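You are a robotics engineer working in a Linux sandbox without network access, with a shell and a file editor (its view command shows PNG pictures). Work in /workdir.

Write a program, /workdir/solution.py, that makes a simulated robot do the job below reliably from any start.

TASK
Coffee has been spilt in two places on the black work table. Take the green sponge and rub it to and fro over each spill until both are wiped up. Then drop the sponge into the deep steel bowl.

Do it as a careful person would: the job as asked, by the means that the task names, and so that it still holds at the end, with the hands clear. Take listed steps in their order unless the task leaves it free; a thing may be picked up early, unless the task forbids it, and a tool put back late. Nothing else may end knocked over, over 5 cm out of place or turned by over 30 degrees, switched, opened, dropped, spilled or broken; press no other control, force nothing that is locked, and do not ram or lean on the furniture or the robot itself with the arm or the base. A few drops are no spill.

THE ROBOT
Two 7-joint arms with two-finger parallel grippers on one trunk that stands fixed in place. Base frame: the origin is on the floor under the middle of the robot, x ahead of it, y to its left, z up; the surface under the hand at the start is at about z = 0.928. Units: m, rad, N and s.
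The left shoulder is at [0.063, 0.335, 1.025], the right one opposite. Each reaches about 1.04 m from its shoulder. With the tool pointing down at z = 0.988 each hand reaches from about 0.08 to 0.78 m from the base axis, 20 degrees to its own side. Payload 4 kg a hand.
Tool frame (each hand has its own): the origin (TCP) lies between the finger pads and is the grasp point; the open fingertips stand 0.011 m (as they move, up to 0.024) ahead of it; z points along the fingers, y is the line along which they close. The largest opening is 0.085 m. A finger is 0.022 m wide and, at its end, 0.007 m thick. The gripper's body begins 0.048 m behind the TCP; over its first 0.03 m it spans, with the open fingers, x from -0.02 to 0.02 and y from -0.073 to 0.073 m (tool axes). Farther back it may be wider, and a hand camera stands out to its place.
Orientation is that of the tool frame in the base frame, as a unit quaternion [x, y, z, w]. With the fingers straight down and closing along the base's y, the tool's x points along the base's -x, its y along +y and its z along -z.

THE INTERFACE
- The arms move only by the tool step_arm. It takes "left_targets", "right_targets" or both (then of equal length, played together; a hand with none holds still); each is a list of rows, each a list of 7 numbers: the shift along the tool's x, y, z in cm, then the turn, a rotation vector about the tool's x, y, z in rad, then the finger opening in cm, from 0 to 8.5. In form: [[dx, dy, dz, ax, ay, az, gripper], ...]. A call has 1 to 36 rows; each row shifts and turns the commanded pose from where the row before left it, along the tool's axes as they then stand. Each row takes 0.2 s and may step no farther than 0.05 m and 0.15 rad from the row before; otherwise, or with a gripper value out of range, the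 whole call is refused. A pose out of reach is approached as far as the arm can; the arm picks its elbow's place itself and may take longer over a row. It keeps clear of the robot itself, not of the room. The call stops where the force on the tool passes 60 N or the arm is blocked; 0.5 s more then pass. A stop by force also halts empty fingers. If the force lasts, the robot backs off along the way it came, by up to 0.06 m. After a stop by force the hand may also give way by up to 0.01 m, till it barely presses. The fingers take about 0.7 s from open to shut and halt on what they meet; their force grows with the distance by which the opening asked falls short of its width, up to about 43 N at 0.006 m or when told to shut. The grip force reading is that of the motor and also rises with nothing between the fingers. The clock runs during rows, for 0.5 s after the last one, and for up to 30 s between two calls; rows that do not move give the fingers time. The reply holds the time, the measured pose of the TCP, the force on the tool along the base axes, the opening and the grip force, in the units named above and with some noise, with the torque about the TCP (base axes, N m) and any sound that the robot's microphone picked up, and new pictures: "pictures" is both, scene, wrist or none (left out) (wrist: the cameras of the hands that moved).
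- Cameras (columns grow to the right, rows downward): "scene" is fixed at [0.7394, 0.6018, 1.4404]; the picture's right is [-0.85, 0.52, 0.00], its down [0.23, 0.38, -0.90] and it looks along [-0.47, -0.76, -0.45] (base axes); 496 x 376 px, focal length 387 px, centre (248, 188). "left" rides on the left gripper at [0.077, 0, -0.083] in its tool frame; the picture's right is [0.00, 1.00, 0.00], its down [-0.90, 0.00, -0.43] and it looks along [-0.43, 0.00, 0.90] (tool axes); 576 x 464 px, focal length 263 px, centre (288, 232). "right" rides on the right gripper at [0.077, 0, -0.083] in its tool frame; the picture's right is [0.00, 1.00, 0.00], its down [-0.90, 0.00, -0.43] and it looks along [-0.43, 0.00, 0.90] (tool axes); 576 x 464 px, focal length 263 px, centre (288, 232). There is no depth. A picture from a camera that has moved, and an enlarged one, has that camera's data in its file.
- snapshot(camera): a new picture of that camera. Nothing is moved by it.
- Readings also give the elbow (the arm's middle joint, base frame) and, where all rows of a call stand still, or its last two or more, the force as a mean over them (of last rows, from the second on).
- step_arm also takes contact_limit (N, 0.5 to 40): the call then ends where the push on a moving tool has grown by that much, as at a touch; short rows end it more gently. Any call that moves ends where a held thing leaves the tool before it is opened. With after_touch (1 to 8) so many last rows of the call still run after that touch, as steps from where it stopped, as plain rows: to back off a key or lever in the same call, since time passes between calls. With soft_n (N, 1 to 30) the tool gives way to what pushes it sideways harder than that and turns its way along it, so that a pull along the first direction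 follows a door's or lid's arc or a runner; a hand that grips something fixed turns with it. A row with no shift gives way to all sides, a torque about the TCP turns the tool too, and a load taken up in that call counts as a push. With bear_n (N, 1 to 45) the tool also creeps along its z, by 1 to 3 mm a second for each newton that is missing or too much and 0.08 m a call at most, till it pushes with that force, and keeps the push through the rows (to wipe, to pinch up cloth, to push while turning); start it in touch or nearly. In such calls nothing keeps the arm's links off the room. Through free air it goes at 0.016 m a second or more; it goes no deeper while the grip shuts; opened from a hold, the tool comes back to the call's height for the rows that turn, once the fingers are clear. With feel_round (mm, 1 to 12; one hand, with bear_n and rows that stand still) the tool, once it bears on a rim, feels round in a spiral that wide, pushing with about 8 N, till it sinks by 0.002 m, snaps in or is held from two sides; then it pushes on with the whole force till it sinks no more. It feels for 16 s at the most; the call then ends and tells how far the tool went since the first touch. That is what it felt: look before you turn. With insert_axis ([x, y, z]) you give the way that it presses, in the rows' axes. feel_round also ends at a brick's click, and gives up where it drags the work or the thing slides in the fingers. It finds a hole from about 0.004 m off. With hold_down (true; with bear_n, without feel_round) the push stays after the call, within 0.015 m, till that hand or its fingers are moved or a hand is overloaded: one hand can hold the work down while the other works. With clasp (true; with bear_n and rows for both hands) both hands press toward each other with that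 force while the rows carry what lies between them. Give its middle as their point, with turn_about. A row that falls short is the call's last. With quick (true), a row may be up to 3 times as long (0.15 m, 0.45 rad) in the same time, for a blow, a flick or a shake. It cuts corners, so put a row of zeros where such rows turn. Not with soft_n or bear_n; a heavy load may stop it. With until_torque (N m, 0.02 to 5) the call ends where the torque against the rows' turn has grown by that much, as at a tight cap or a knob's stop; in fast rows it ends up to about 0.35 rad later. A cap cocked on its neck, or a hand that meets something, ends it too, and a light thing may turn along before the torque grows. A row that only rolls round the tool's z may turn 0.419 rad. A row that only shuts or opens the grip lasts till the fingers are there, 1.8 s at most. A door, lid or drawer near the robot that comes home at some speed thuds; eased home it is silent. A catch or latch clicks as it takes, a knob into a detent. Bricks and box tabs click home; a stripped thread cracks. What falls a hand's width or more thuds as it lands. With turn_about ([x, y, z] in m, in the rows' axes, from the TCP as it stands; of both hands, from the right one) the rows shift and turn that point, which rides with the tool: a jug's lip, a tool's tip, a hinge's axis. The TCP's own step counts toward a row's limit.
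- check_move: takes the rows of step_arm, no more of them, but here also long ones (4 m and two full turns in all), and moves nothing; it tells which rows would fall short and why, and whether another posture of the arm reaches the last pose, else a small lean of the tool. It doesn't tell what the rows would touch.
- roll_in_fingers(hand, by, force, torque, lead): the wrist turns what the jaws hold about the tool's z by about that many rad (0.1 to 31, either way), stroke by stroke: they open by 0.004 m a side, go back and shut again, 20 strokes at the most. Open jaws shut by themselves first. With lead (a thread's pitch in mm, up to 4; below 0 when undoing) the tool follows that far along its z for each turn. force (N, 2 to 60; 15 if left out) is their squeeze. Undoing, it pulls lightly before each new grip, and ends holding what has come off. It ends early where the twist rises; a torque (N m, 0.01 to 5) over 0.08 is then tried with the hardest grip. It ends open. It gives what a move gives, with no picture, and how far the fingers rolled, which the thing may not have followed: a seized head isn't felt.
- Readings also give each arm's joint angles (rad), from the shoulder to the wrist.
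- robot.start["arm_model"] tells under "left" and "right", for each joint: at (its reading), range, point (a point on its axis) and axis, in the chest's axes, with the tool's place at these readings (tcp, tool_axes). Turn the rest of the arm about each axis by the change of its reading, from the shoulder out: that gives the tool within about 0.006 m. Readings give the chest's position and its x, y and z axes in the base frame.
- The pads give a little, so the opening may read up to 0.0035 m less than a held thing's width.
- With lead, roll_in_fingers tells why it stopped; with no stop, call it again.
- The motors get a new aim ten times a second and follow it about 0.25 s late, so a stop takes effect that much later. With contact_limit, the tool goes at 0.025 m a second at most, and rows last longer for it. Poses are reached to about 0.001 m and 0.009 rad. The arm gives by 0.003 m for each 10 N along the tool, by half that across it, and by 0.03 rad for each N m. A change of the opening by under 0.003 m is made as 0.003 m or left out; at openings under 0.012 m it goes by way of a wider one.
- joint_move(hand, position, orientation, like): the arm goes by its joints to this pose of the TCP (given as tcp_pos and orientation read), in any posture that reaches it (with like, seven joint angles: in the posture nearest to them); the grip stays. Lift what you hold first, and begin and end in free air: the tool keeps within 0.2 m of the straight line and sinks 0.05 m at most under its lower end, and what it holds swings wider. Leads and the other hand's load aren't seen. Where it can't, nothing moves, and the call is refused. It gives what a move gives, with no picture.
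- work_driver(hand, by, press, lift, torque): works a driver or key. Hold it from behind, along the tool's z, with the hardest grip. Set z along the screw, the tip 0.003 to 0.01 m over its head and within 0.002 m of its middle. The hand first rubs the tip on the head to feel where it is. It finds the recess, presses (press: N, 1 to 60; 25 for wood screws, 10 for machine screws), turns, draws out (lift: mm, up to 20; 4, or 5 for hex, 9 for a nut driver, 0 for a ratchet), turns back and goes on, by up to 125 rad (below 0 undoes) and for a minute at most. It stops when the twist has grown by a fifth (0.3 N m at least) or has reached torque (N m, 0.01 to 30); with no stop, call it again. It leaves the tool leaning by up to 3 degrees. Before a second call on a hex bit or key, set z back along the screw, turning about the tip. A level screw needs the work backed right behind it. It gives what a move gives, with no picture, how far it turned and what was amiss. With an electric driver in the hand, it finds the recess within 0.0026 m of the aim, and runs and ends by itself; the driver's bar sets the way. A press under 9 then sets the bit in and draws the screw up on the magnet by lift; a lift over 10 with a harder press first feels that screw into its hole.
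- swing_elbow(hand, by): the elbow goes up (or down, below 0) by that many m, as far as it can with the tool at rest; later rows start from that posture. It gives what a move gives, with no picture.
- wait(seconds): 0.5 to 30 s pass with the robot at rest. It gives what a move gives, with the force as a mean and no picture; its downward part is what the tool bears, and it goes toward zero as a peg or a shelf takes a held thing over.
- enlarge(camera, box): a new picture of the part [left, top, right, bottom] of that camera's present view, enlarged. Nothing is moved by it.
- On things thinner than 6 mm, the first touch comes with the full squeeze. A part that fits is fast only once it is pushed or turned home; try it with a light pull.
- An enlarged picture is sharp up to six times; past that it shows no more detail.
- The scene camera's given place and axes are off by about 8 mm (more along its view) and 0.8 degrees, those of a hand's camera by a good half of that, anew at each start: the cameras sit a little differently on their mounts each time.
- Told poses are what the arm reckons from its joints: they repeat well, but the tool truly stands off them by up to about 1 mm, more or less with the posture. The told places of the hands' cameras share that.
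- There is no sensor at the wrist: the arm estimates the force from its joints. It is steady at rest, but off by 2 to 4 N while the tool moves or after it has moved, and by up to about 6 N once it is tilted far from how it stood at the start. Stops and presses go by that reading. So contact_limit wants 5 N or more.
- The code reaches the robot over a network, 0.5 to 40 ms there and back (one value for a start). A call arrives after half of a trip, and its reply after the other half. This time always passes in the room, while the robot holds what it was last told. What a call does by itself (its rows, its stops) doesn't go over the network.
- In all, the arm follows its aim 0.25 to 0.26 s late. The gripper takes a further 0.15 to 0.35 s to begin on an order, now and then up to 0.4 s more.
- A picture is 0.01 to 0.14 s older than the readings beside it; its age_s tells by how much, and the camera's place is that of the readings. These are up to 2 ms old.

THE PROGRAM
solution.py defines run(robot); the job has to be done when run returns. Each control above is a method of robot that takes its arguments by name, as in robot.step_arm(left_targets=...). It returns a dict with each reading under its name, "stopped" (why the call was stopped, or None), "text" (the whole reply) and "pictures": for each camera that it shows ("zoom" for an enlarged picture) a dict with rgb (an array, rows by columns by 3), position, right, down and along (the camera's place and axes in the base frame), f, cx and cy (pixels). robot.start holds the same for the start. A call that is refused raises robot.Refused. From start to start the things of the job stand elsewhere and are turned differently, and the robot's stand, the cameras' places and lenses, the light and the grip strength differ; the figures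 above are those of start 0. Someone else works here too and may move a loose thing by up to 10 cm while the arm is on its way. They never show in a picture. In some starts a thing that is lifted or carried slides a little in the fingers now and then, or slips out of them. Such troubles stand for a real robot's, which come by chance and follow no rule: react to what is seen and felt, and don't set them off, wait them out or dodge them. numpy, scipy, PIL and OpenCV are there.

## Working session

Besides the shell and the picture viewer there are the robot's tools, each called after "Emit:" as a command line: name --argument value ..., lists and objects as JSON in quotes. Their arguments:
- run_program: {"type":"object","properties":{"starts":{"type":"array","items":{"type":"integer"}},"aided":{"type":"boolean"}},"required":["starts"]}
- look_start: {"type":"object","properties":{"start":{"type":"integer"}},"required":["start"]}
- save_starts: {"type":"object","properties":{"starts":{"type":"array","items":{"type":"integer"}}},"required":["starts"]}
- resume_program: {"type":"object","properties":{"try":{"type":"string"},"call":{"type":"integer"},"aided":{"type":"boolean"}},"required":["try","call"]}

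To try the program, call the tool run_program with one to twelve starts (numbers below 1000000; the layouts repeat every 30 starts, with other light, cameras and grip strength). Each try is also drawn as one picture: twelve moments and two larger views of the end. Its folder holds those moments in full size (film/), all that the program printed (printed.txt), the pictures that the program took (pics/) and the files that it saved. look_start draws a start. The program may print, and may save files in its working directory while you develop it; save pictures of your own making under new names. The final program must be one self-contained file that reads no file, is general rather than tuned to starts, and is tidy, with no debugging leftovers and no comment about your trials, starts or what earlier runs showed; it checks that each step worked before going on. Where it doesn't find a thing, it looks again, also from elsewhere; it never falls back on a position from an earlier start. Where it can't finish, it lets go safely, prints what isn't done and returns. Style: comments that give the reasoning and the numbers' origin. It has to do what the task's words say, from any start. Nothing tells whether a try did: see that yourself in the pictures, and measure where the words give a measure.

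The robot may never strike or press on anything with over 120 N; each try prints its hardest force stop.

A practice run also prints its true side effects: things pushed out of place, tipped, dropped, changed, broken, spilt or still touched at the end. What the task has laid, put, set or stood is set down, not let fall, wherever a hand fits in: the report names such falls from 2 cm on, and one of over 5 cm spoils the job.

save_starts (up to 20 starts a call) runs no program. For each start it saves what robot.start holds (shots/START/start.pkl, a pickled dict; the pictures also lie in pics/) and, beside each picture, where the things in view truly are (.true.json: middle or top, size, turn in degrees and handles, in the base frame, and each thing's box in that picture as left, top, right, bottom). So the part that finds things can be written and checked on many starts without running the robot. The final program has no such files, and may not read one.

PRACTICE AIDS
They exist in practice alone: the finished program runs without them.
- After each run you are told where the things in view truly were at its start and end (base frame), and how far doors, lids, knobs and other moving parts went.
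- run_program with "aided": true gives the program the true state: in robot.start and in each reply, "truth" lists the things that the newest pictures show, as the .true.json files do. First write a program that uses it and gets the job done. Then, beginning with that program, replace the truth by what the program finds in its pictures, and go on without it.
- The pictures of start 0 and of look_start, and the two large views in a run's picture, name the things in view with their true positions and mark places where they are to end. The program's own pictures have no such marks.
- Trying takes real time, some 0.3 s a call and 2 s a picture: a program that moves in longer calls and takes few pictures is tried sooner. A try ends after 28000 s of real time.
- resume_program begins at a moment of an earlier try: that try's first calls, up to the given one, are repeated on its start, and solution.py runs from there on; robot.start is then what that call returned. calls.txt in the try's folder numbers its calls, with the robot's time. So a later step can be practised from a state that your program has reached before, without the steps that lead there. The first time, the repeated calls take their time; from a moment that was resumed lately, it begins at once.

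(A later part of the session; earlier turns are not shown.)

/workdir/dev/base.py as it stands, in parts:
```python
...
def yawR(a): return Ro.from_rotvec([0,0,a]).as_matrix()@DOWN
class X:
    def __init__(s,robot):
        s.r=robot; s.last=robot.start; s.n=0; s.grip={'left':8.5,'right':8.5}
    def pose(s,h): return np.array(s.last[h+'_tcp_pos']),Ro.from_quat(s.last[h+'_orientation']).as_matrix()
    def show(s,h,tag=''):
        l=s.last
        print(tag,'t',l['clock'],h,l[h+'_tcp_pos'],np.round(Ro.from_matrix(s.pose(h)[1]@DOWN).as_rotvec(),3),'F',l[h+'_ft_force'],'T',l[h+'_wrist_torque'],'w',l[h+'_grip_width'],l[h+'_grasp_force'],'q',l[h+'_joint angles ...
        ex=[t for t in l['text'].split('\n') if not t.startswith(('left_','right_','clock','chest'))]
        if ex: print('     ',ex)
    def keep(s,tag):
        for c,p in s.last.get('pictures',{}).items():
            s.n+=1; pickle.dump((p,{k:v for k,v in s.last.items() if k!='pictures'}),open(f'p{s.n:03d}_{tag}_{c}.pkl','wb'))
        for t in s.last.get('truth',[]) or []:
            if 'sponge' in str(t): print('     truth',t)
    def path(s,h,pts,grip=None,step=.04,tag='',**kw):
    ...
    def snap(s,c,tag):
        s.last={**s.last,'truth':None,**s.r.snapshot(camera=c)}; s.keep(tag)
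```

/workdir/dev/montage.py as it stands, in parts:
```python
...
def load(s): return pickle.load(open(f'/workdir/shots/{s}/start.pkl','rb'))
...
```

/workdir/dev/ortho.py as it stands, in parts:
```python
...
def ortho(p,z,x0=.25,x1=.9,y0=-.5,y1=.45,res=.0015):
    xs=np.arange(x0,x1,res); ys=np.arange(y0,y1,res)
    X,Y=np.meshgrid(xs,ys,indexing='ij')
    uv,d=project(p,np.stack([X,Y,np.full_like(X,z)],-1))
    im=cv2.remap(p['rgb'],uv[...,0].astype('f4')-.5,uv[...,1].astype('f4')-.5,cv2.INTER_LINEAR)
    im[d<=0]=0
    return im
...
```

View /workdir/dev/o.png

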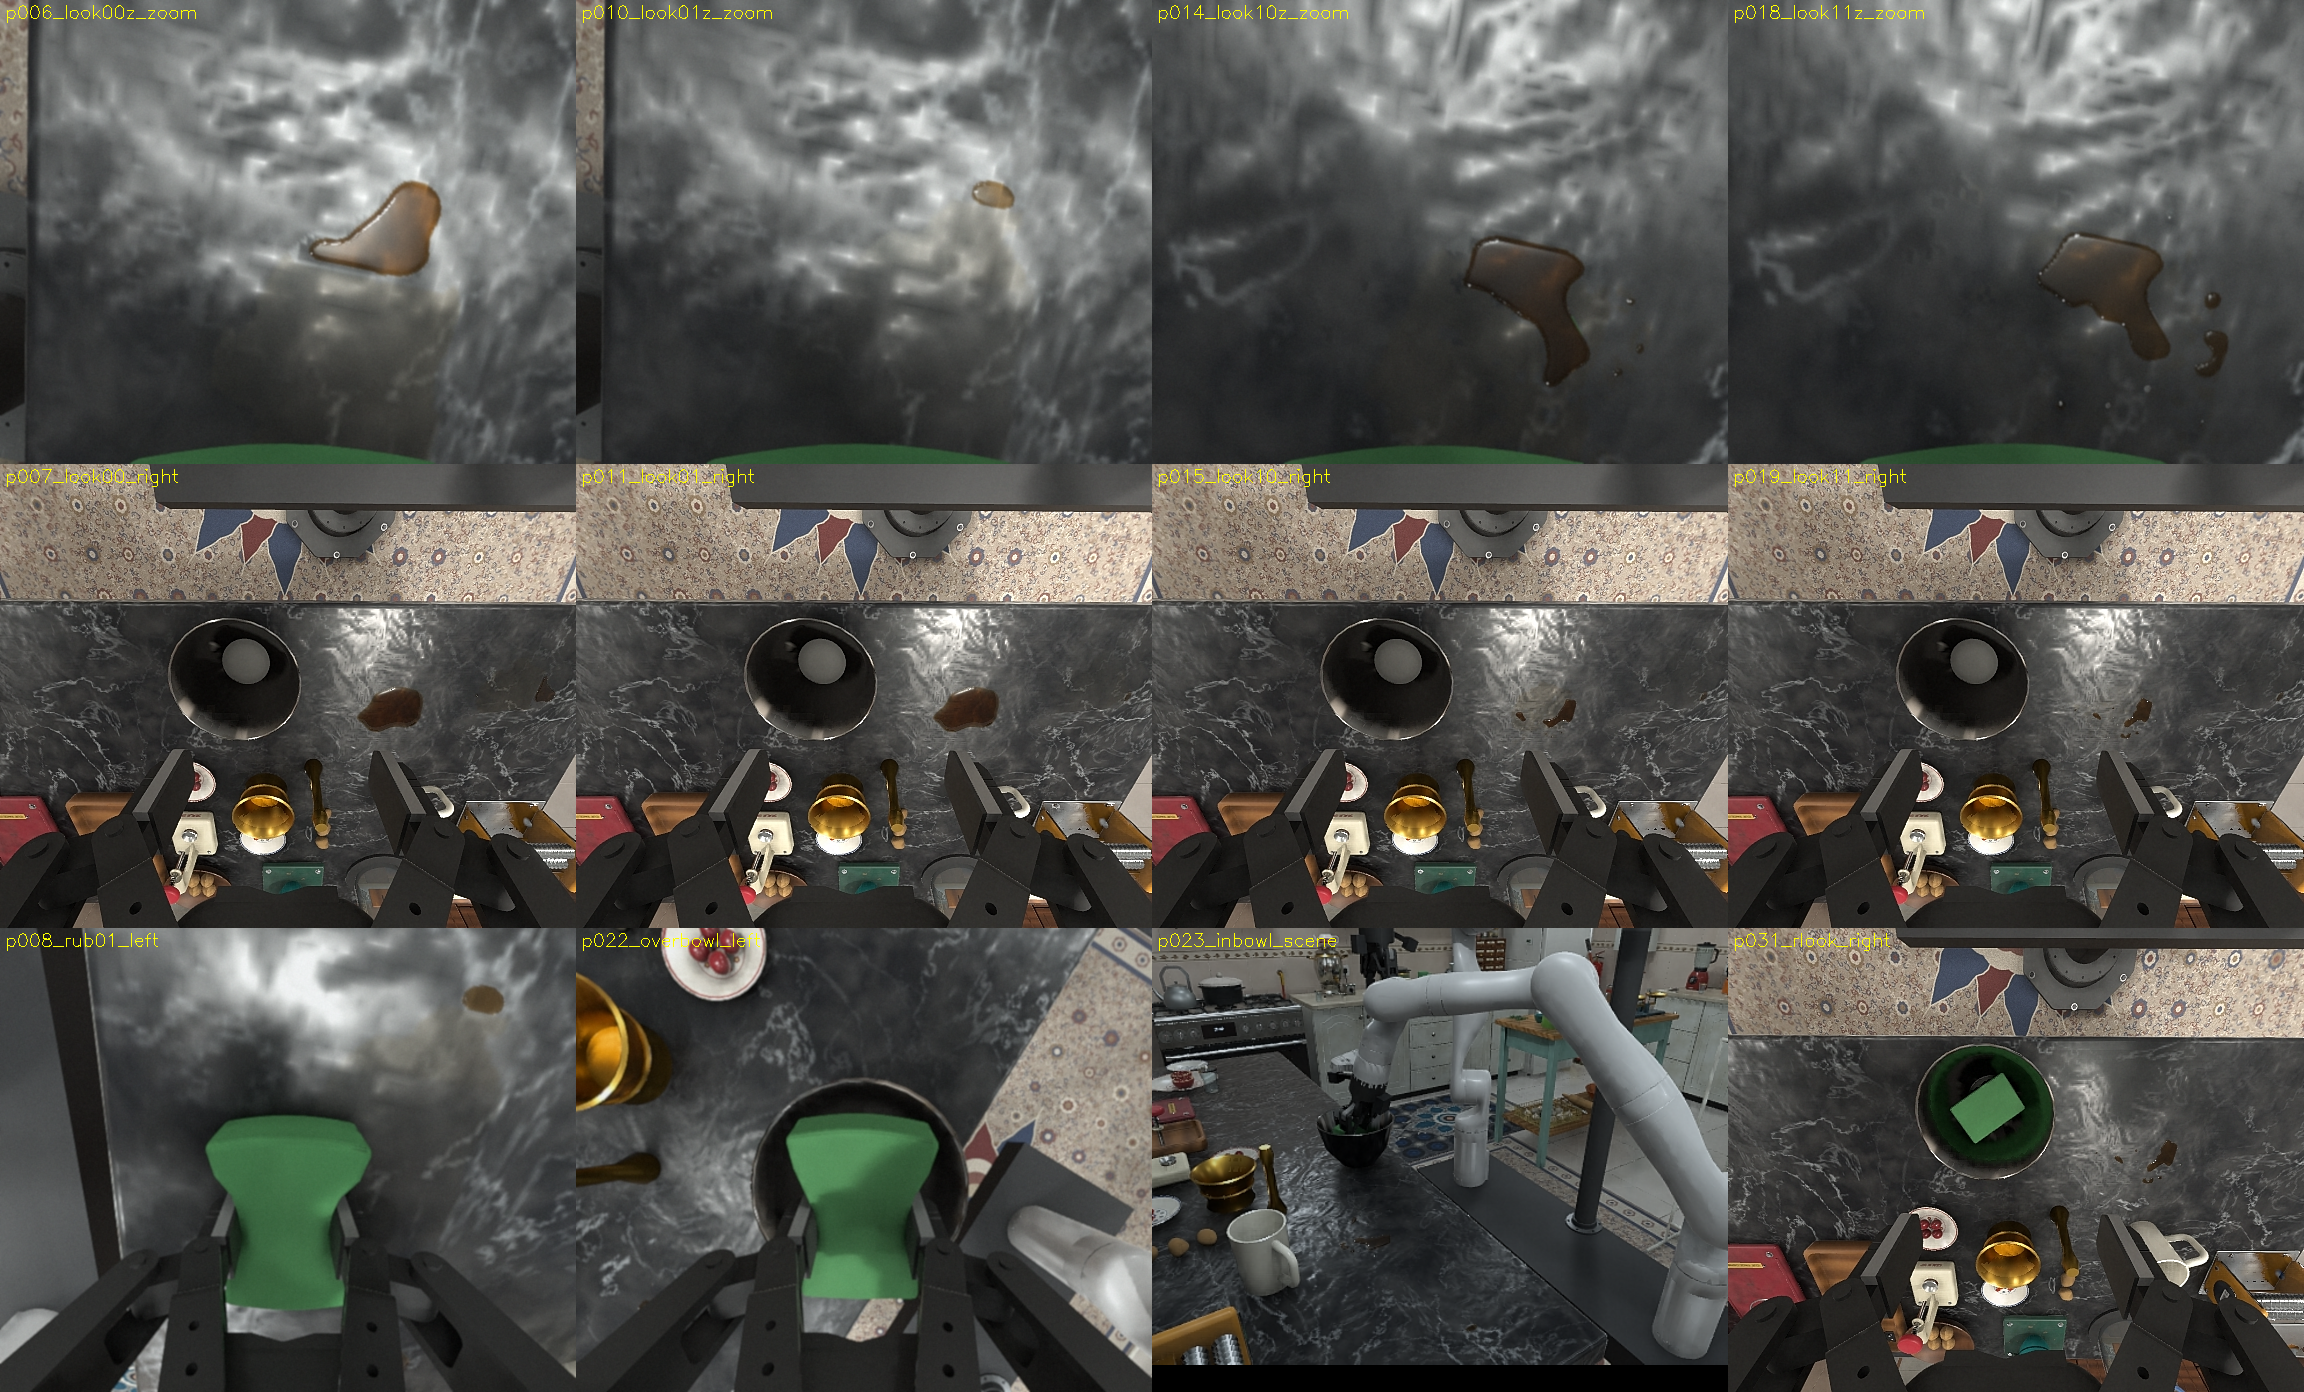

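```bash
cd /workdir && cat > dev/oview.py <<'E'
import sys,pickle,cv2,numpy as np,os
sys.path.insert(0,'/workdir/dev')
from ortho import ortho
# oview.py x0 x1 y0 y1 ncols files...
x0,x1,y0,y1=map(float,sys.argv[1:5]); n=int(sys.argv[5]); res=max(x1-x0,y1-y0)/420; ims=[]
for f in sys.argv[6:]:
    d=pickle.load(open(f,'rb')); p=d[0] if isinstance(d,tuple) else d
    im=ortho(p,.928,x0,x1,y0,y1,res)[:,:,::-1]; im=(255*(im/255.)**.7).astype('u1')
    for x in np.arange(np.ceil(x0*20)/20,x1,.05):
        r=int((x-x0)/res); cv2.putText(im,f'{x:.2f}',(2,r-2),0,.4,(0,255,255),1)
        for y in np.arange(np.ceil(y0*20)/20,y1,.05):
            c=int((y-y0)/res); cv2.circle(im,(c,r),1,(0,255,255),-1); cv2.putText(im,f'{y:.2f}',(c,im.shape[0]-4),0,.4,(0,255,255),1)
    cv2.putText(im,os.path.basename(f)[:-4],(40,14),0,.5,(255,255,0),1); ims.append(im)
while len(ims)%n: ims.append(np.zeros_like(ims[0]))
cv2.imwrite('/workdir/dev/o.png',np.vstack([np.hstack(ims[i:i+n]) for i in range(0,len(ims),n)]))
E
cd runs/004_start0; python3 ../../dev/oview.py .40 .62 -.14 .10 3 p001* p013* p015* p017* p019* p031*
```

```text
(no output)
```

View /workdir/dev/o.png

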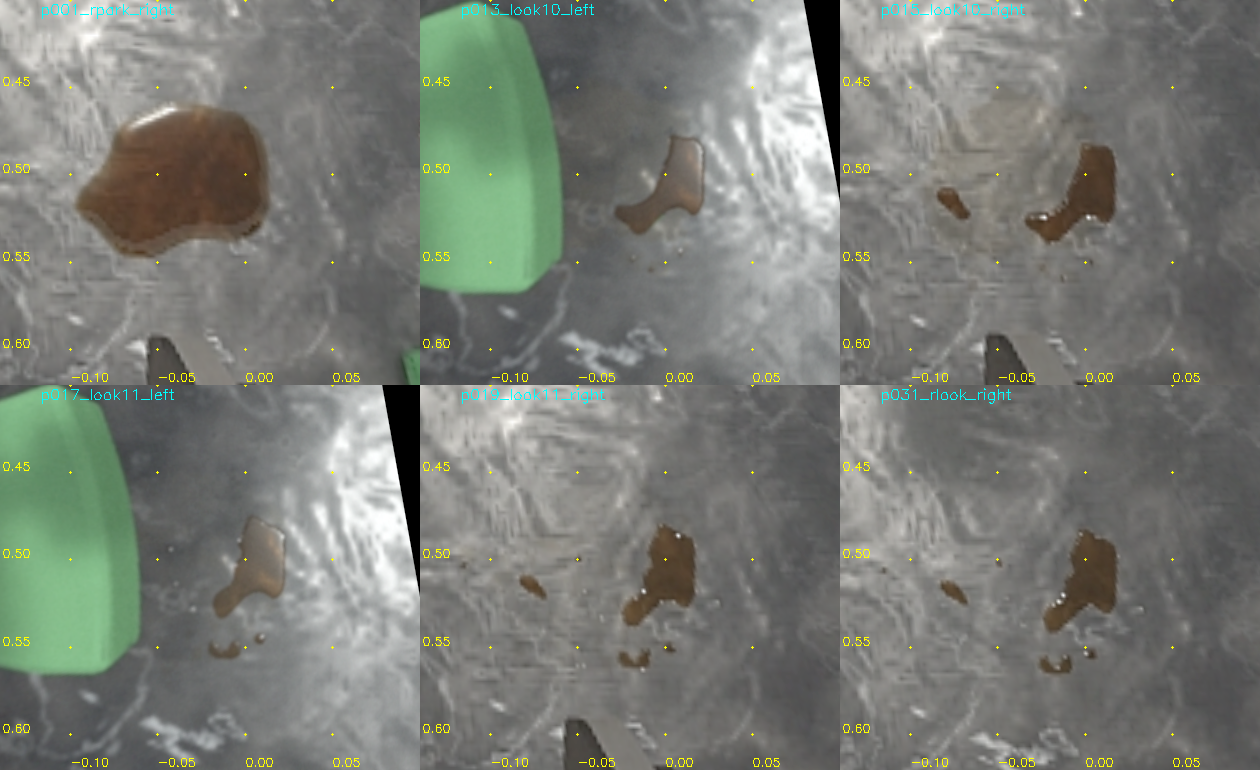

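```bash
cd /workdir; cut -c1-110 runs/004_start0/calls.txt | sed -n 26,36p
cat > dev/e3.py <<'E'
def run(robot):
    x=X(robot); h='left'; x.grip[h]=4.0
    if 'left_tcp_pos' not in x.last: x.last=robot.wait(seconds=.5)
    s=np.array([.5,-.01])
    for rep,g in enumerate((4.0,4.5,5.0)):
        a=s+[-.075,0]; z=.9555
        x.path(h,[([*a,1.0],0),([*a,.97],0)],tag='low')
        x.path(h,[([*a,z],0)],tag='press',contact_limit=12)
        x.path(h,[([*a,z],0)],tag='grip',grip=g)
        pts=[]
        for i in range(3): pts+=[([s[0]+.05,s[1],z],0),([s[0]-.05,s[1],z],0)]
        x.path(h,pts,step=.015,tag=f'rub{rep}',pictures='wrist')
        p=x.pose(h)[0]
        x.path(h,[([p[0],p[1],1.0],0),([.45,.2,1.0],0)],tag='away')
        x.snap('right',f'g{g}')
E
cat dev/base.py dev/e3.py > solution.py
```

```text
26 48.2 s snapshot
27 51.5 s step_arm
28 52.6 s step_arm
29 60.4 s step_arm
30 62.1 s step_arm
31 62.1 s enlarge
32 65.2 s step_arm
33 65.3 s snapshot
34 67.6 s step_arm
35 72.9 s step_arm
36 73.0 s check_move
```

Emit:
resume_program --try "004_start0" --call 32

```text
start 0: the program ran to its end; ended at 119 s after 21 calls; force stops 0; side effects: table sponge is still touched; picture: runs/005_start0/film.png
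truly, at the start (base frame, m): green sponge middle [0.62, 0.15, 0.943]; deep steel bowl middle [0.411, -0.284, 0.978], turned -51.0 degrees; brass pestle middle [0.625, -0.165, 0.998], turned -90.0 degrees; cream jug middle [0.672, 0.021, 0.978], turned 110.0 degrees; brass mortar middle [0.69, -0.26, 0.964], turned -90.0 degrees
truly, at the end (base frame, m): green sponge middle [0.452, 0.197, 0.984]; deep steel bowl middle [0.411, -0.284, 0.978], turned -51.0 degrees; cream jug middle [0.672, 0.021, 0.978], turned 110.0 degrees; front noodle roll middle [0.754, 0.25, 1.016], turned to 0.0 degrees (shut 0.0, open 360.0); back noodle roll middle [0.783, 0.25, 1.016], turned to 0.0 degrees (shut 0.0, open 360.0); brass pestle middle [0.625, -0.165, 0.998], turned -90.0 degrees; brass mortar middle [0.69, -0.26, 0.964], turned -90.0 degrees
truly, parts that move: front noodle roll turns from 0 (shut) to 360 (open) degrees: 0 at the start, 0 to 0 on the way, 0 at the end; back noodle roll turns from 0 (shut) to 360 (open) degrees: 0 at the start, 0 to 0 on the way, 0 at the end; noodle roller crank turns from 0 (shut) to 360 (open) degrees: 0 at the start, 0 to 0 on the way, 0 at the end
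, 0.0] T [-0.28, -0.1, -0.08] w 0.0411 6.2 q [1.134, 0.553, 0.635, 1.447, -0.335, 1.248, -2.211] stop None
      ["left joints allow a turn about the tool's z of: [6.283, -1.396]"]
press t 87.6 left [0.4252, -0.0097, 0.9573] [ 0.    -0.002 -1.394] F [0.4, -0.5, 3.8] T [-0.05, 0.02, 0.15] w 0.0411 7.5 q [1.131, 0.564, 0.628, 1.473, -0.344, 1.213, -2.204] stop None
      ["left joints allow a turn about the tool's z of: [6.283, -1.396]"]
grip t 88.8 left [0.4248, -0.0094, 0.9558] [-0.002 -0.007 -1.392] F [0.6, -0.2, 4.1] T [0.06, -0.11, 0.13] w 0.0437 6.5 q [1.129, 0.564, 0.627, 1.478, -0.346, 1.206, -2.203] stop None
      ["left joints allow a turn about the tool's z of: [6.283, -1.396]"]
rub1 t 98.7 left [0.451, -0.0096, 0.9552] [ 0.002 -0.007 -1.394] F [2.3, 1.3, 4.8] T [-0.16, -0.01, -0.09] w 0.0437 6.1 q [1.072, 0.606, 0.613, 1.405, -0.354, 1.234, -2.175] stop None
      ["left joints allow a turn about the tool's z of: [6.283, -1.396]"]
away t 101.5 left [0.4491, 0.1978, 0.9981] [ 0.    -0.002 -1.397] F [0.8, -0.7, 0.2] T [-0.05, 0.18, 0.09] w 0.0437 4.9 q [0.853, 0.33, 0.717, 1.693, -0.232, 1.204, -1.827] stop None
      ["left joints allow a turn about the tool's z of: [5.236, -2.094]"]
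low t 104.3 left [0.4251, -0.0084, 0.9701] [ 0.    -0.002 -1.394] F [1.0, 1.1, -0.5] T [-0.21, 0.1, 0.02] w 0.0437 5.2 q [1.129, 0.552, 0.632, 1.449, -0.335, 1.248, -2.208] stop None
      ["left joints allow a turn about the tool's z of: [6.283, -1.396]"]
press t 105.4 left [0.4249, -0.0103, 0.957] [ 0.    -0.002 -1.394] F [0.7, 1.0, 3.1] T [-0.04, 0.15, 0.08] w 0.0437 6.5 q [1.127, 0.567, 0.625, 1.47, -0.344, 1.215, -2.203] stop None
      ["left joints allow a turn about the tool's z of: [6.283, -1.396]"]
grip t 106.6 left [0.4252, -0.0104, 0.9548] [ 0.    -0.002 -1.394] F [0.5, 0.9, 3.9] T [-0.12, 0.06, 0.18] w 0.0507 4.7 q [1.127, 0.569, 0.625, 1.473, -0.346, 1.21, -2.201] stop None
      ["left joints allow a turn about the tool's z of: [6.283, -1.396]"]
rub2 t 116.5 left [0.4494, -0.0098, 0.9556] [ 0.    -0.004 -1.394] F [1.3, 1.5, 1.7] T [-0.14, 0.0, -0.05] w 0.0507 4.5 q [1.072, 0.604, 0.611, 1.405, -0.353, 1.237, -2.176] stop None
      ["left joints allow a turn about the tool's z of: [6.283, -1.396]"]
away t 119.4 left [0.4517, 0.1988, 0.9997] [-0.002 -0.002 -1.394] F [1.3, -0.4, -0.5] T [-0.07, 0.19, 0.1] w 0.0503 4.0 q [0.846, 0.333, 0.716, 1.682, -0.234, 1.211, -1.822] stop None
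      ["left joints allow a turn about the tool's z of: [5.236, -2.094]"]
```

```bash
cd /workdir/runs/005_start0; python3 ../../dev/oview.py .40 .62 -.14 .10 3 p*_right.pkl; sed -i "s/if not t.startswith(('left_','right_','clock','chest'))/if not t.startswith(('left_','right_','clock','chest','left joints allow','right joints allow'))/" ../../dev/base.py
```

```text
(no output)
```

View /workdir/dev/o.png

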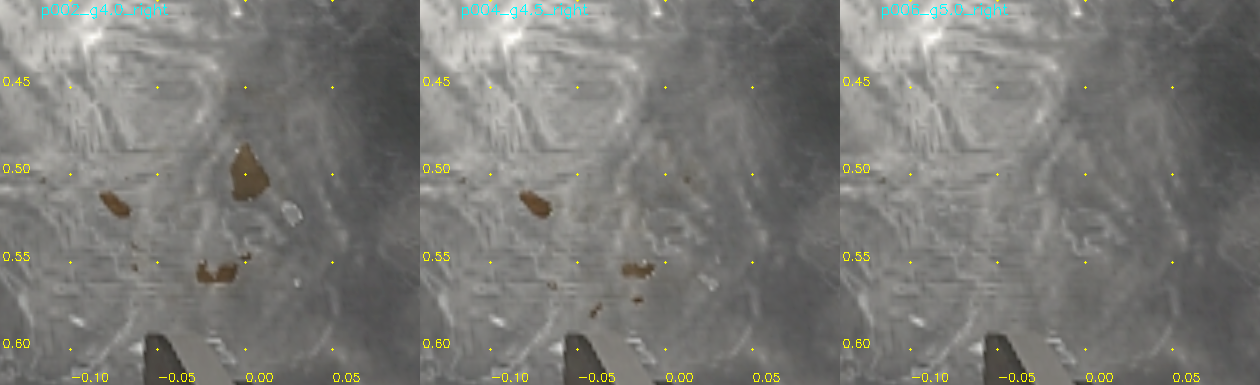

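```bash
cd /workdir
python3 - <<'E'
s=open('/workdir/dev/base.py').read()
s=s.replace("class X:","LOG=open('log.txt','w')\n_print=print\ndef print(*a): _print(*a,file=LOG,flush=True)\nclass X:")
s=s.replace("""            if 'sponge' in str(t): print('     truth',t)""","""            if 'sponge' in t['name']: print('     sponge',t['centre'],t['top_z'],'rel',np.round(s.pose('left')[1].T@(np.array(t['centre'])-s.pose('left')[0]),4)); s.sp=t
            elif t['name'] in('deep steel bowl','cream jug','brass pestle','brass mortar'):
                o=s.tr.get(t['name']); s.tr[t['name']]=t
                if o and np.linalg.norm(np.subtract(o['centre'],t['centre']))>.003: print('     MOVED',t['name'],o['centre'],t['centre'])""")
s=s.replace("s.n=0;","s.n=0; s.tr={}; s.sp=None;")
open('/workdir/dev/base.py','w').write(s)
E
cat > dev/e4.py <<'E'
def run(robot):
    x=X(robot); h='left'; x.keep('start')
    c0=np.array(x.sp['centre'][:2]); c=c0
    x.path('right',[([c0[0]-.26,-.22,1.25],0)],tag='rpark',pictures='wrist')
    x.path(h,[([.48,c[1],1.2],np.radians(280))],tag='turn',pictures='wrist')
    def pick():
        for z in (1.12,1.04,1.0):
            c=np.array(x.sp['centre'][:2]); k=np.array(x.sp['corners']); e=k[1]-k[0]
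            R=x.pose(h)[1]; d=(np.arctan2(e[1],e[0])-np.arctan2(R[1,0],R[0,0])+np.pi/2)%np.pi-np.pi/2
            x.path(h,[([*c,z],d)],tag='appr',pictures='wrist',grip=8.5)
        c=np.array(x.sp['centre'][:2])
        x.path(h,[([*c,1.0],0),([*c,.957],0)],tag='down',pictures='wrist')
        x.path(h,[(x.pose(h)[0],0)],grip=4.9,tag=f'grip')
        x.path(h,[([*c,1.0],0)],tag='lift',pictures='wrist')
    pick()
    for k,s in enumerate([c0+[-.16,.015],c0+[-.12,-.185]]):
        a=s+[-.075,0]; z=.9555
        x.path(h,[([*a,1.0],0),([*a,.97],0)],tag='low')
        x.path(h,[([*a,z],0)],tag='press',contact_limit=12)
        for dy in(0,.035,-.035):
            pts=[([s[0]-.05,s[1]+dy,z],0)]
            for i in range(2): pts+=[([s[0]+.045,s[1]+dy,z],0),([s[0]-.05,s[1]+dy,z],0)]
            x.path(h,pts,step=.02,tag=f'rub{k}')
        p=x.pose(h)[0]
        x.path(h,[([p[0],p[1],1.0],0),([.45,.28,1.0],0)],tag='away',pictures='wrist')
        x.snap('right',f'after{k}')
    x.path('right',[([.36,-.1,1.25],0)],tag='rlook',pictures='wrist')
    x.path('right',[([.3,-.38,1.27],0)],tag='rpark',pictures='wrist')
    b=np.array(x.tr['deep steel bowl']['centre'][:2])
    x.path(h,[([.45,.1,1.0],0),([.45,.05,1.12],np.radians(-160))],tag='turn',pictures='wrist')
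    x.snap('right','bowl')
    for z in (1.13,1.08):
        b=np.array(x.tr['deep steel bowl']['centre'][:2])
        d=b-[.063,.335]; d/=np.linalg.norm(d)
        tilt=np.radians(28)*np.array([d[1],-d[0],0])
        x.path(h,[([*b,z],tilt*(z>1.1))],tag='overbowl',pictures='wrist')
        x.snap('right','bowl')
    x.path(h,[([*b,1.01],0)],tag='inbowl',contact_limit=6)
    x.path(h,[(x.pose(h)[0],0)],grip=6.8,tag=f'open')
    x.path(h,[([*b,1.12],0)],tag='up',pictures='wrist')
    x.path(h,[([.4,.1,1.2],-tilt)],tag='back',pictures='wrist')
    x.snap('right','end')
E
cat dev/base.py dev/e4.py > solution.py
```

```text
(no output)
```

Emit:
run_program --starts '[1,2,3,4,5,6]' --aided true

```text
start 1: the program ran to its end; ended at 82 s after 35 calls; force stops 0; side effects: none; picture: runs/006_start1/film.png
truly, at the start (base frame, m): green sponge middle [0.57, 0.2, 0.943]; deep steel bowl middle [0.398, -0.285, 0.978], turned -67.0 degrees; brass pestle middle [0.575, -0.115, 0.998], turned -90.0 degrees; cream jug middle [0.622, 0.071, 0.978], turned 110.0 degrees; brass mortar middle [0.64, -0.21, 0.964], turned -90.0 degrees; dried lime middle [0.696, -0.087, 0.942], turned -90.0 degrees; sour cherry middle [0.593, -0.349, 0.942], turned -90.0 degrees; front noodle roll middle [0.704, 0.3, 1.016], turned to 0.0 degrees (shut 0.0, open 360.0); sour cherry middle [0.616, -0.349, 0.942], turned -90.0 degrees; sour cherry middle [0.593, -0.372, 0.942], turned -90.0 degrees
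truly, at the end (base frame, m): green sponge middle [0.4, -0.291, 0.961]; deep steel bowl middle [0.398, -0.285, 0.978], turned -67.0 degrees; cream jug middle [0.622, 0.071, 0.978], turned 110.0 degrees; brass pestle middle [0.575, -0.115, 0.998], turned -90.0 degrees; front noodle roll middle [0.704, 0.3, 1.016], turned to 0.0 degrees (shut 0.0, open 360.0); back noodle roll middle [0.733, 0.3, 1.016], turned to 0.0 degrees (shut 0.0, open 360.0); sour cherry middle [0.593, -0.372, 0.942], turned -90.0 degrees; sour cherry middle [0.593, -0.349, 0.942], turned -90.0 degrees
truly, parts that move: front noodle roll turns from 0 (shut) to 360 (open) degrees: 0 at the start, 0 to 0 on the way, 0 at the end; back noodle roll turns from 0 (shut) to 360 (open) degrees: 0 at the start, 0 to 0 on the way, 0 at the end; churn dasher turns from 0 (shut) to 360 (open) degrees: 0 at the start, 0 to 0 on the way, 0 at the end; cherry stoner plunger slides from 0 (shut) to 22 (open) mm: -0 at the start, -0 to -0 on the way, -0 at the end

start 2: the program ran to its end; ended at 82 s after 35 calls; force stops 0; side effects: none; picture: runs/006_start2/film.png
truly, at the start (base frame, m): green sponge middle [0.57, 0.15, 0.943]; deep steel bowl middle [0.356, -0.301, 0.978], turned -30.0 degrees; brass pestle middle [0.575, -0.165, 0.998], turned -90.0 degrees; cream jug middle [0.622, 0.021, 0.978], turned 110.0 degrees; brass mortar middle [0.64, -0.26, 0.964], turned -90.0 degrees; front noodle roll middle [0.704, 0.25, 1.016], turned to 0.0 degrees (shut 0.0, open 360.0); dried lime middle [0.696, -0.137, 0.942], turned -90.0 degrees; back noodle roll middle [0.733, 0.25, 1.016], turned to 0.0 degrees (shut 0.0, open 360.0); sour cherry middle [0.593, -0.399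, 0.942], turned -90.0 degrees
truly, at the end (base frame, m): green sponge middle [0.361, -0.309, 0.961]; deep steel bowl middle [0.356, -0.301, 0.978], turned -30.0 degrees; cream jug middle [0.622, 0.021, 0.978], turned 110.0 degrees; brass pestle middle [0.575, -0.165, 0.998], turned -90.0 degrees; front noodle roll middle [0.704, 0.25, 1.016], turned to 0.0 degrees (shut 0.0, open 360.0); sour cherry middle [0.593, -0.399, 0.942], turned -90.0 degrees; sour cherry middle [0.593, -0.422, 0.942], turned -90.0 degrees
truly, parts that move: front noodle roll turns from 0 (shut) to 360 (open) degrees: 0 at the start, 0 to 0 on the way, 0 at the end; back noodle roll turns from 0 (shut) to 360 (open) degrees: 0 at the start, 0 to 0 on the way, 0 at the end; churn dasher turns from 0 (shut) to 360 (open) degrees: 0 at the start, 0 to 0 on the way, 0 at the end; cherry stoner plunger slides from 0 (shut) to 22 (open) mm: -0 at the start, -0 to -0 on the way, -0 at the end

start 3: the program ran to its end; ended at 81 s after 35 calls; force stops 0; side effects: none; picture: runs/006_start3/film.png
truly, at the start (base frame, m): green sponge middle [0.57, 0.2, 0.943]; deep steel bowl middle [0.42, -0.301, 0.978], turned -5.0 degrees; brass pestle middle [0.575, -0.115, 0.998], turned -90.0 degrees; cream jug middle [0.622, 0.071, 0.978], turned 110.0 degrees; brass mortar middle [0.64, -0.21, 0.964], turned -90.0 degrees; dried lime middle [0.696, -0.087, 0.942], turned -90.0 degrees; sour cherry middle [0.593, -0.349, 0.942], turned -90.0 degrees; front noodle roll middle [0.704, 0.3, 1.016], turned to 0.0 degrees (shut 0.0, open 360.0)
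truly, at the end (base frame, m): green sponge middle [0.423, -0.309, 0.961]; deep steel bowl middle [0.42, -0.301, 0.978], turned -5.0 degrees; cream jug middle [0.622, 0.071, 0.978], turned 110.0 degrees; brass pestle middle [0.575, -0.115, 0.998], turned -90.0 degrees; sour cherry middle [0.593, -0.372, 0.942], turned -90.0 degrees; sour cherry middle [0.593, -0.349, 0.942], turned -90.0 degrees
truly, parts that move: front noodle roll turns from 0 (shut) to 360 (open) degrees: 0 at the start, 0 to 0 on the way, 0 at the end; back noodle roll turns from 0 (shut) to 360 (open) degrees: 0 at the start, 0 to 0 on the way, 0 at the end; churn dasher turns from 0 (shut) to 360 (open) degrees: 0 at the start, 0 to 0 on the way, 0 at the end; cherry stoner plunger slides from 0 (shut) to 22 (open) mm: -0 at the start, -0 to -0 on the way, -0 at the end

start 4: the program ran to its end; ended at 80 s after 35 calls; force stops 0; side effects: none; picture: runs/006_start4/film.png
truly, at the start (base frame, m): green sponge middle [0.62, 0.25, 0.943]; deep steel bowl middle [0.437, -0.226, 0.978], turned 52.0 degrees; brass pestle middle [0.625, -0.065, 0.998], turned -90.0 degrees; brass mortar middle [0.69, -0.16, 0.964], turned -90.0 degrees; cream jug middle [0.672, 0.121, 0.978], turned 110.0 degrees; sour cherry middle [0.643, -0.299, 0.942], turned -90.0 degrees
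truly, at the end (base frame, m): green sponge middle [0.442, -0.235, 0.961]; deep steel bowl middle [0.437, -0.226, 0.978], turned 52.0 degrees; brass pestle middle [0.625, -0.065, 0.998], turned -90.0 degrees; cream jug middle [0.672, 0.121, 0.978], turned 110.0 degrees
truly, parts that move: front noodle roll turns from 0 (shut) to 360 (open) degrees: 0 at the start, 0 to 0 on the way, 0 at the end; back noodle roll turns from 0 (shut) to 360 (open) degrees: 0 at the start, 0 to 0 on the way, 0 at the end; churn dasher turns from 0 (shut) to 360 (open) degrees: 0 at the start, 0 to 0 on the way, 0 at the end; cherry stoner plunger slides from 0 (shut) to 22 (open) mm: -0 at the start, -0 to -0 on the way, -0 at the end

start 5: the program ran to its end; ended at 80 s after 35 calls; force stops 0; side effects: none; picture: runs/006_start5/film.png
truly, at the start (base frame, m): green sponge middle [0.67, 0.2, 0.943]; deep steel bowl middle [0.462, -0.317, 0.978], turned 23.0 degrees; brass pestle middle [0.675, -0.115, 0.998], turned -90.0 degrees
truly, at the end (base frame, m): green sponge middle [0.464, -0.323, 0.961]; deep steel bowl middle [0.462, -0.317, 0.978], turned 23.0 degrees; cream jug middle [0.722, 0.071, 0.978], turned 110.0 degrees; brass pestle middle [0.675, -0.115, 0.998], turned -90.0 degrees
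truly, parts that move: front noodle roll turns from 0 (shut) to 360 (open) degrees: 0 at the start, 0 to 0 on the way, 0 at the end; back noodle roll turns from 0 (shut) to 360 (open) degrees: 0 at the start, 0 to 0 on the way, 0 at the end; noodle roller crank turns from 0 (shut) to 360 (open) degrees: 0 at the start, 0 to 0 on the way, 0 at the end; churn dasher turns from 0 (shut) to 360 (open) degrees: 0 at the start, 0 to 0 on the way, 0 at the end; cherry stoner plunger slides from 0 (shut) to 22 (open) mm: -0 at the start, -0 to -0 on the way, -0 at the end

start 6: the program ran to its end; ended at 78 s after 35 calls; force stops 0; side effects: none; picture: runs/006_start6/film.png
truly, at the start (base frame, m): green sponge middle [0.62, 0.25, 0.943]; deep steel bowl middle [0.452, -0.176, 0.978], turned 62.0 degrees; brass pestle middle [0.625, -0.065, 0.998], turned -90.0 degrees; brass mortar middle [0.69, -0.16, 0.964], turned -90.0 degrees; cream jug middle [0.672, 0.121, 0.978], turned 110.0 degrees
truly, at the end (base frame, m): green sponge middle [0.456, -0.183, 0.961]; deep steel bowl middle [0.452, -0.176, 0.978], turned 62.0 degrees; brass pestle middle [0.625, -0.065, 0.998], turned -90.0 degrees; cream jug middle [0.672, 0.121, 0.978], turned 110.0 degrees
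truly, parts that move: front noodle roll turns from 0 (shut) to 360 (open) degrees: 0 at the start, 0 to 0 on the way, 0 at the end; back noodle roll turns from 0 (shut) to 360 (open) degrees: 0 at the start, 0 to 0 on the way, 0 at the end; churn dasher turns from 0 (shut) to 360 (open) degrees: 0 at the start, 0 to 0 on the way, 0 at the end; cherry stoner plunger slides from 0 (shut) to 22 (open) mm: -0 at the start, -0 to -0 on the way, -0 at the end
```

```bash
cd /workdir/runs; for s in 1 2 3 4 5 6; do echo == $s; grep -E "MOVED|\['" 006_start$s/log.txt | cut -c1-200; grep -E "^(lift|away|turn|overbowl)" -A1 006_start$s/log.txt | grep sponge | sed 's/.*rel//' | tr '\n' ' '; echo;  grep -E "^(press|rub)" 006_start$s/log.txt | sed -E 's/.*F \[([^]]*)\].*/\1/' | awk '{printf "%s ",$3}'; echo; done
python3 - <<'E'
import sys,glob,pickle,cv2,numpy as np
sys.path.insert(0,'/workdir/dev')
from ortho import ortho
ims=[]
for s in range(1,7):
    col=[]
    for t in('rpark','rlook'):
        p=pickle.load(open(sorted(glob.glob(f'/workdir/runs/006_start{s}/p*_{t}_right.pkl'))[0],'rb'))[0]
        im=ortho(p,.928,.33,.63,-.13,.37,.0009)[:,:,::-1]; col.append((255*(im/255.)**.7).astype('u1'))
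    ims.append(col[1])
cv2.imwrite('/workdir/dev/o.png',np.vstack([np.hstack(ims[:3]),np.hstack(ims[3:])]))
E
```

```text
== 1
 [-0.0146  0.0877  0.2567]  [-0.0005 -0.0009  0.017 ]  [-0.0008 -0.0012  0.0167]  [-0.0002 -0.001   0.017 ]  [-0.0011  0.0009  0.0164]  [-0.0009  0.0003  0.0161]  [-0.0015  0.0005  0.0158] 
5.6 4.0 3.9 4.7 3.8 2.9 2.2 4.0 
== 2
 [-0.0149  0.0885  0.2559]  [-0.0007  0.0001  0.0165]  [-0.0007 -0.0004  0.0161]  [-0.0008 -0.0004  0.0164]  [-0.0013 -0.0007  0.016 ]  [-0.0007 -0.0003  0.016 ]  [-0.0009 -0.0009  0.0159] 
4.3 3.0 4.1 3.5 3.2 2.5 3.7 3.5 
== 3
 [-0.0161  0.0887  0.2561]  [-0.0004  0.0003  0.018 ]  [-0.001  -0.0001  0.0164]  [-0.0006 -0.0006  0.0165]  [-0.0015 -0.0009  0.0172]  [-0.0006 -0.0009  0.0165]  [-0.0009 -0.0011  0.0164] 
5.9 2.7 1.5 1.4 2.4 3.9 4.3 2.0 
== 4
 [-0.0256  0.1383  0.2554]  [-0.0001 -0.0001  0.0174]  [-0.0008  0.0004  0.0165]  [-0.0009 -0.0002  0.0172]  [-0.0004 -0.0009  0.0161]  [-0.0009 -0.0006  0.0163]  [-0.0013 -0.0006  0.0164] 
3.6 3.4 1.9 2.5 2.7 3.1 3.7 2.7 
== 5
      ['left hand out of reach, approached as far as the arm can: row 6 (row 6: joint 6 at its end (1 is at the shoulder); short by 0.022 m and 0.0 rad)']
 [-0.034   0.1862  0.2557]  [-0.0002 -0.0004  0.017 ]  [-0.0008 -0.0006  0.0164]  [-0.0011 -0.0003  0.0167]  [-0.0001  0.0005  0.0166]  [-0.0003  0.0004  0.0166]  [-0.0004  0.0001  0.0166] 
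4.1 3.5 2.1 2.9 4.0 2.5 2.8 2.3 
== 6
 [-0.0261  0.1398  0.2553]  [0.0005 0.0001 0.0166]  [-0.0002 -0.0004  0.0155]  [-0.0001  0.      0.0162]  [0.0002 0.0001 0.016 ]  [-0.0008  0.      0.0162]  [-0.0006  0.0001  0.0157] 
3.4 3.2 3.4 1.6 3.9 3.5 1.4 2.4 
```

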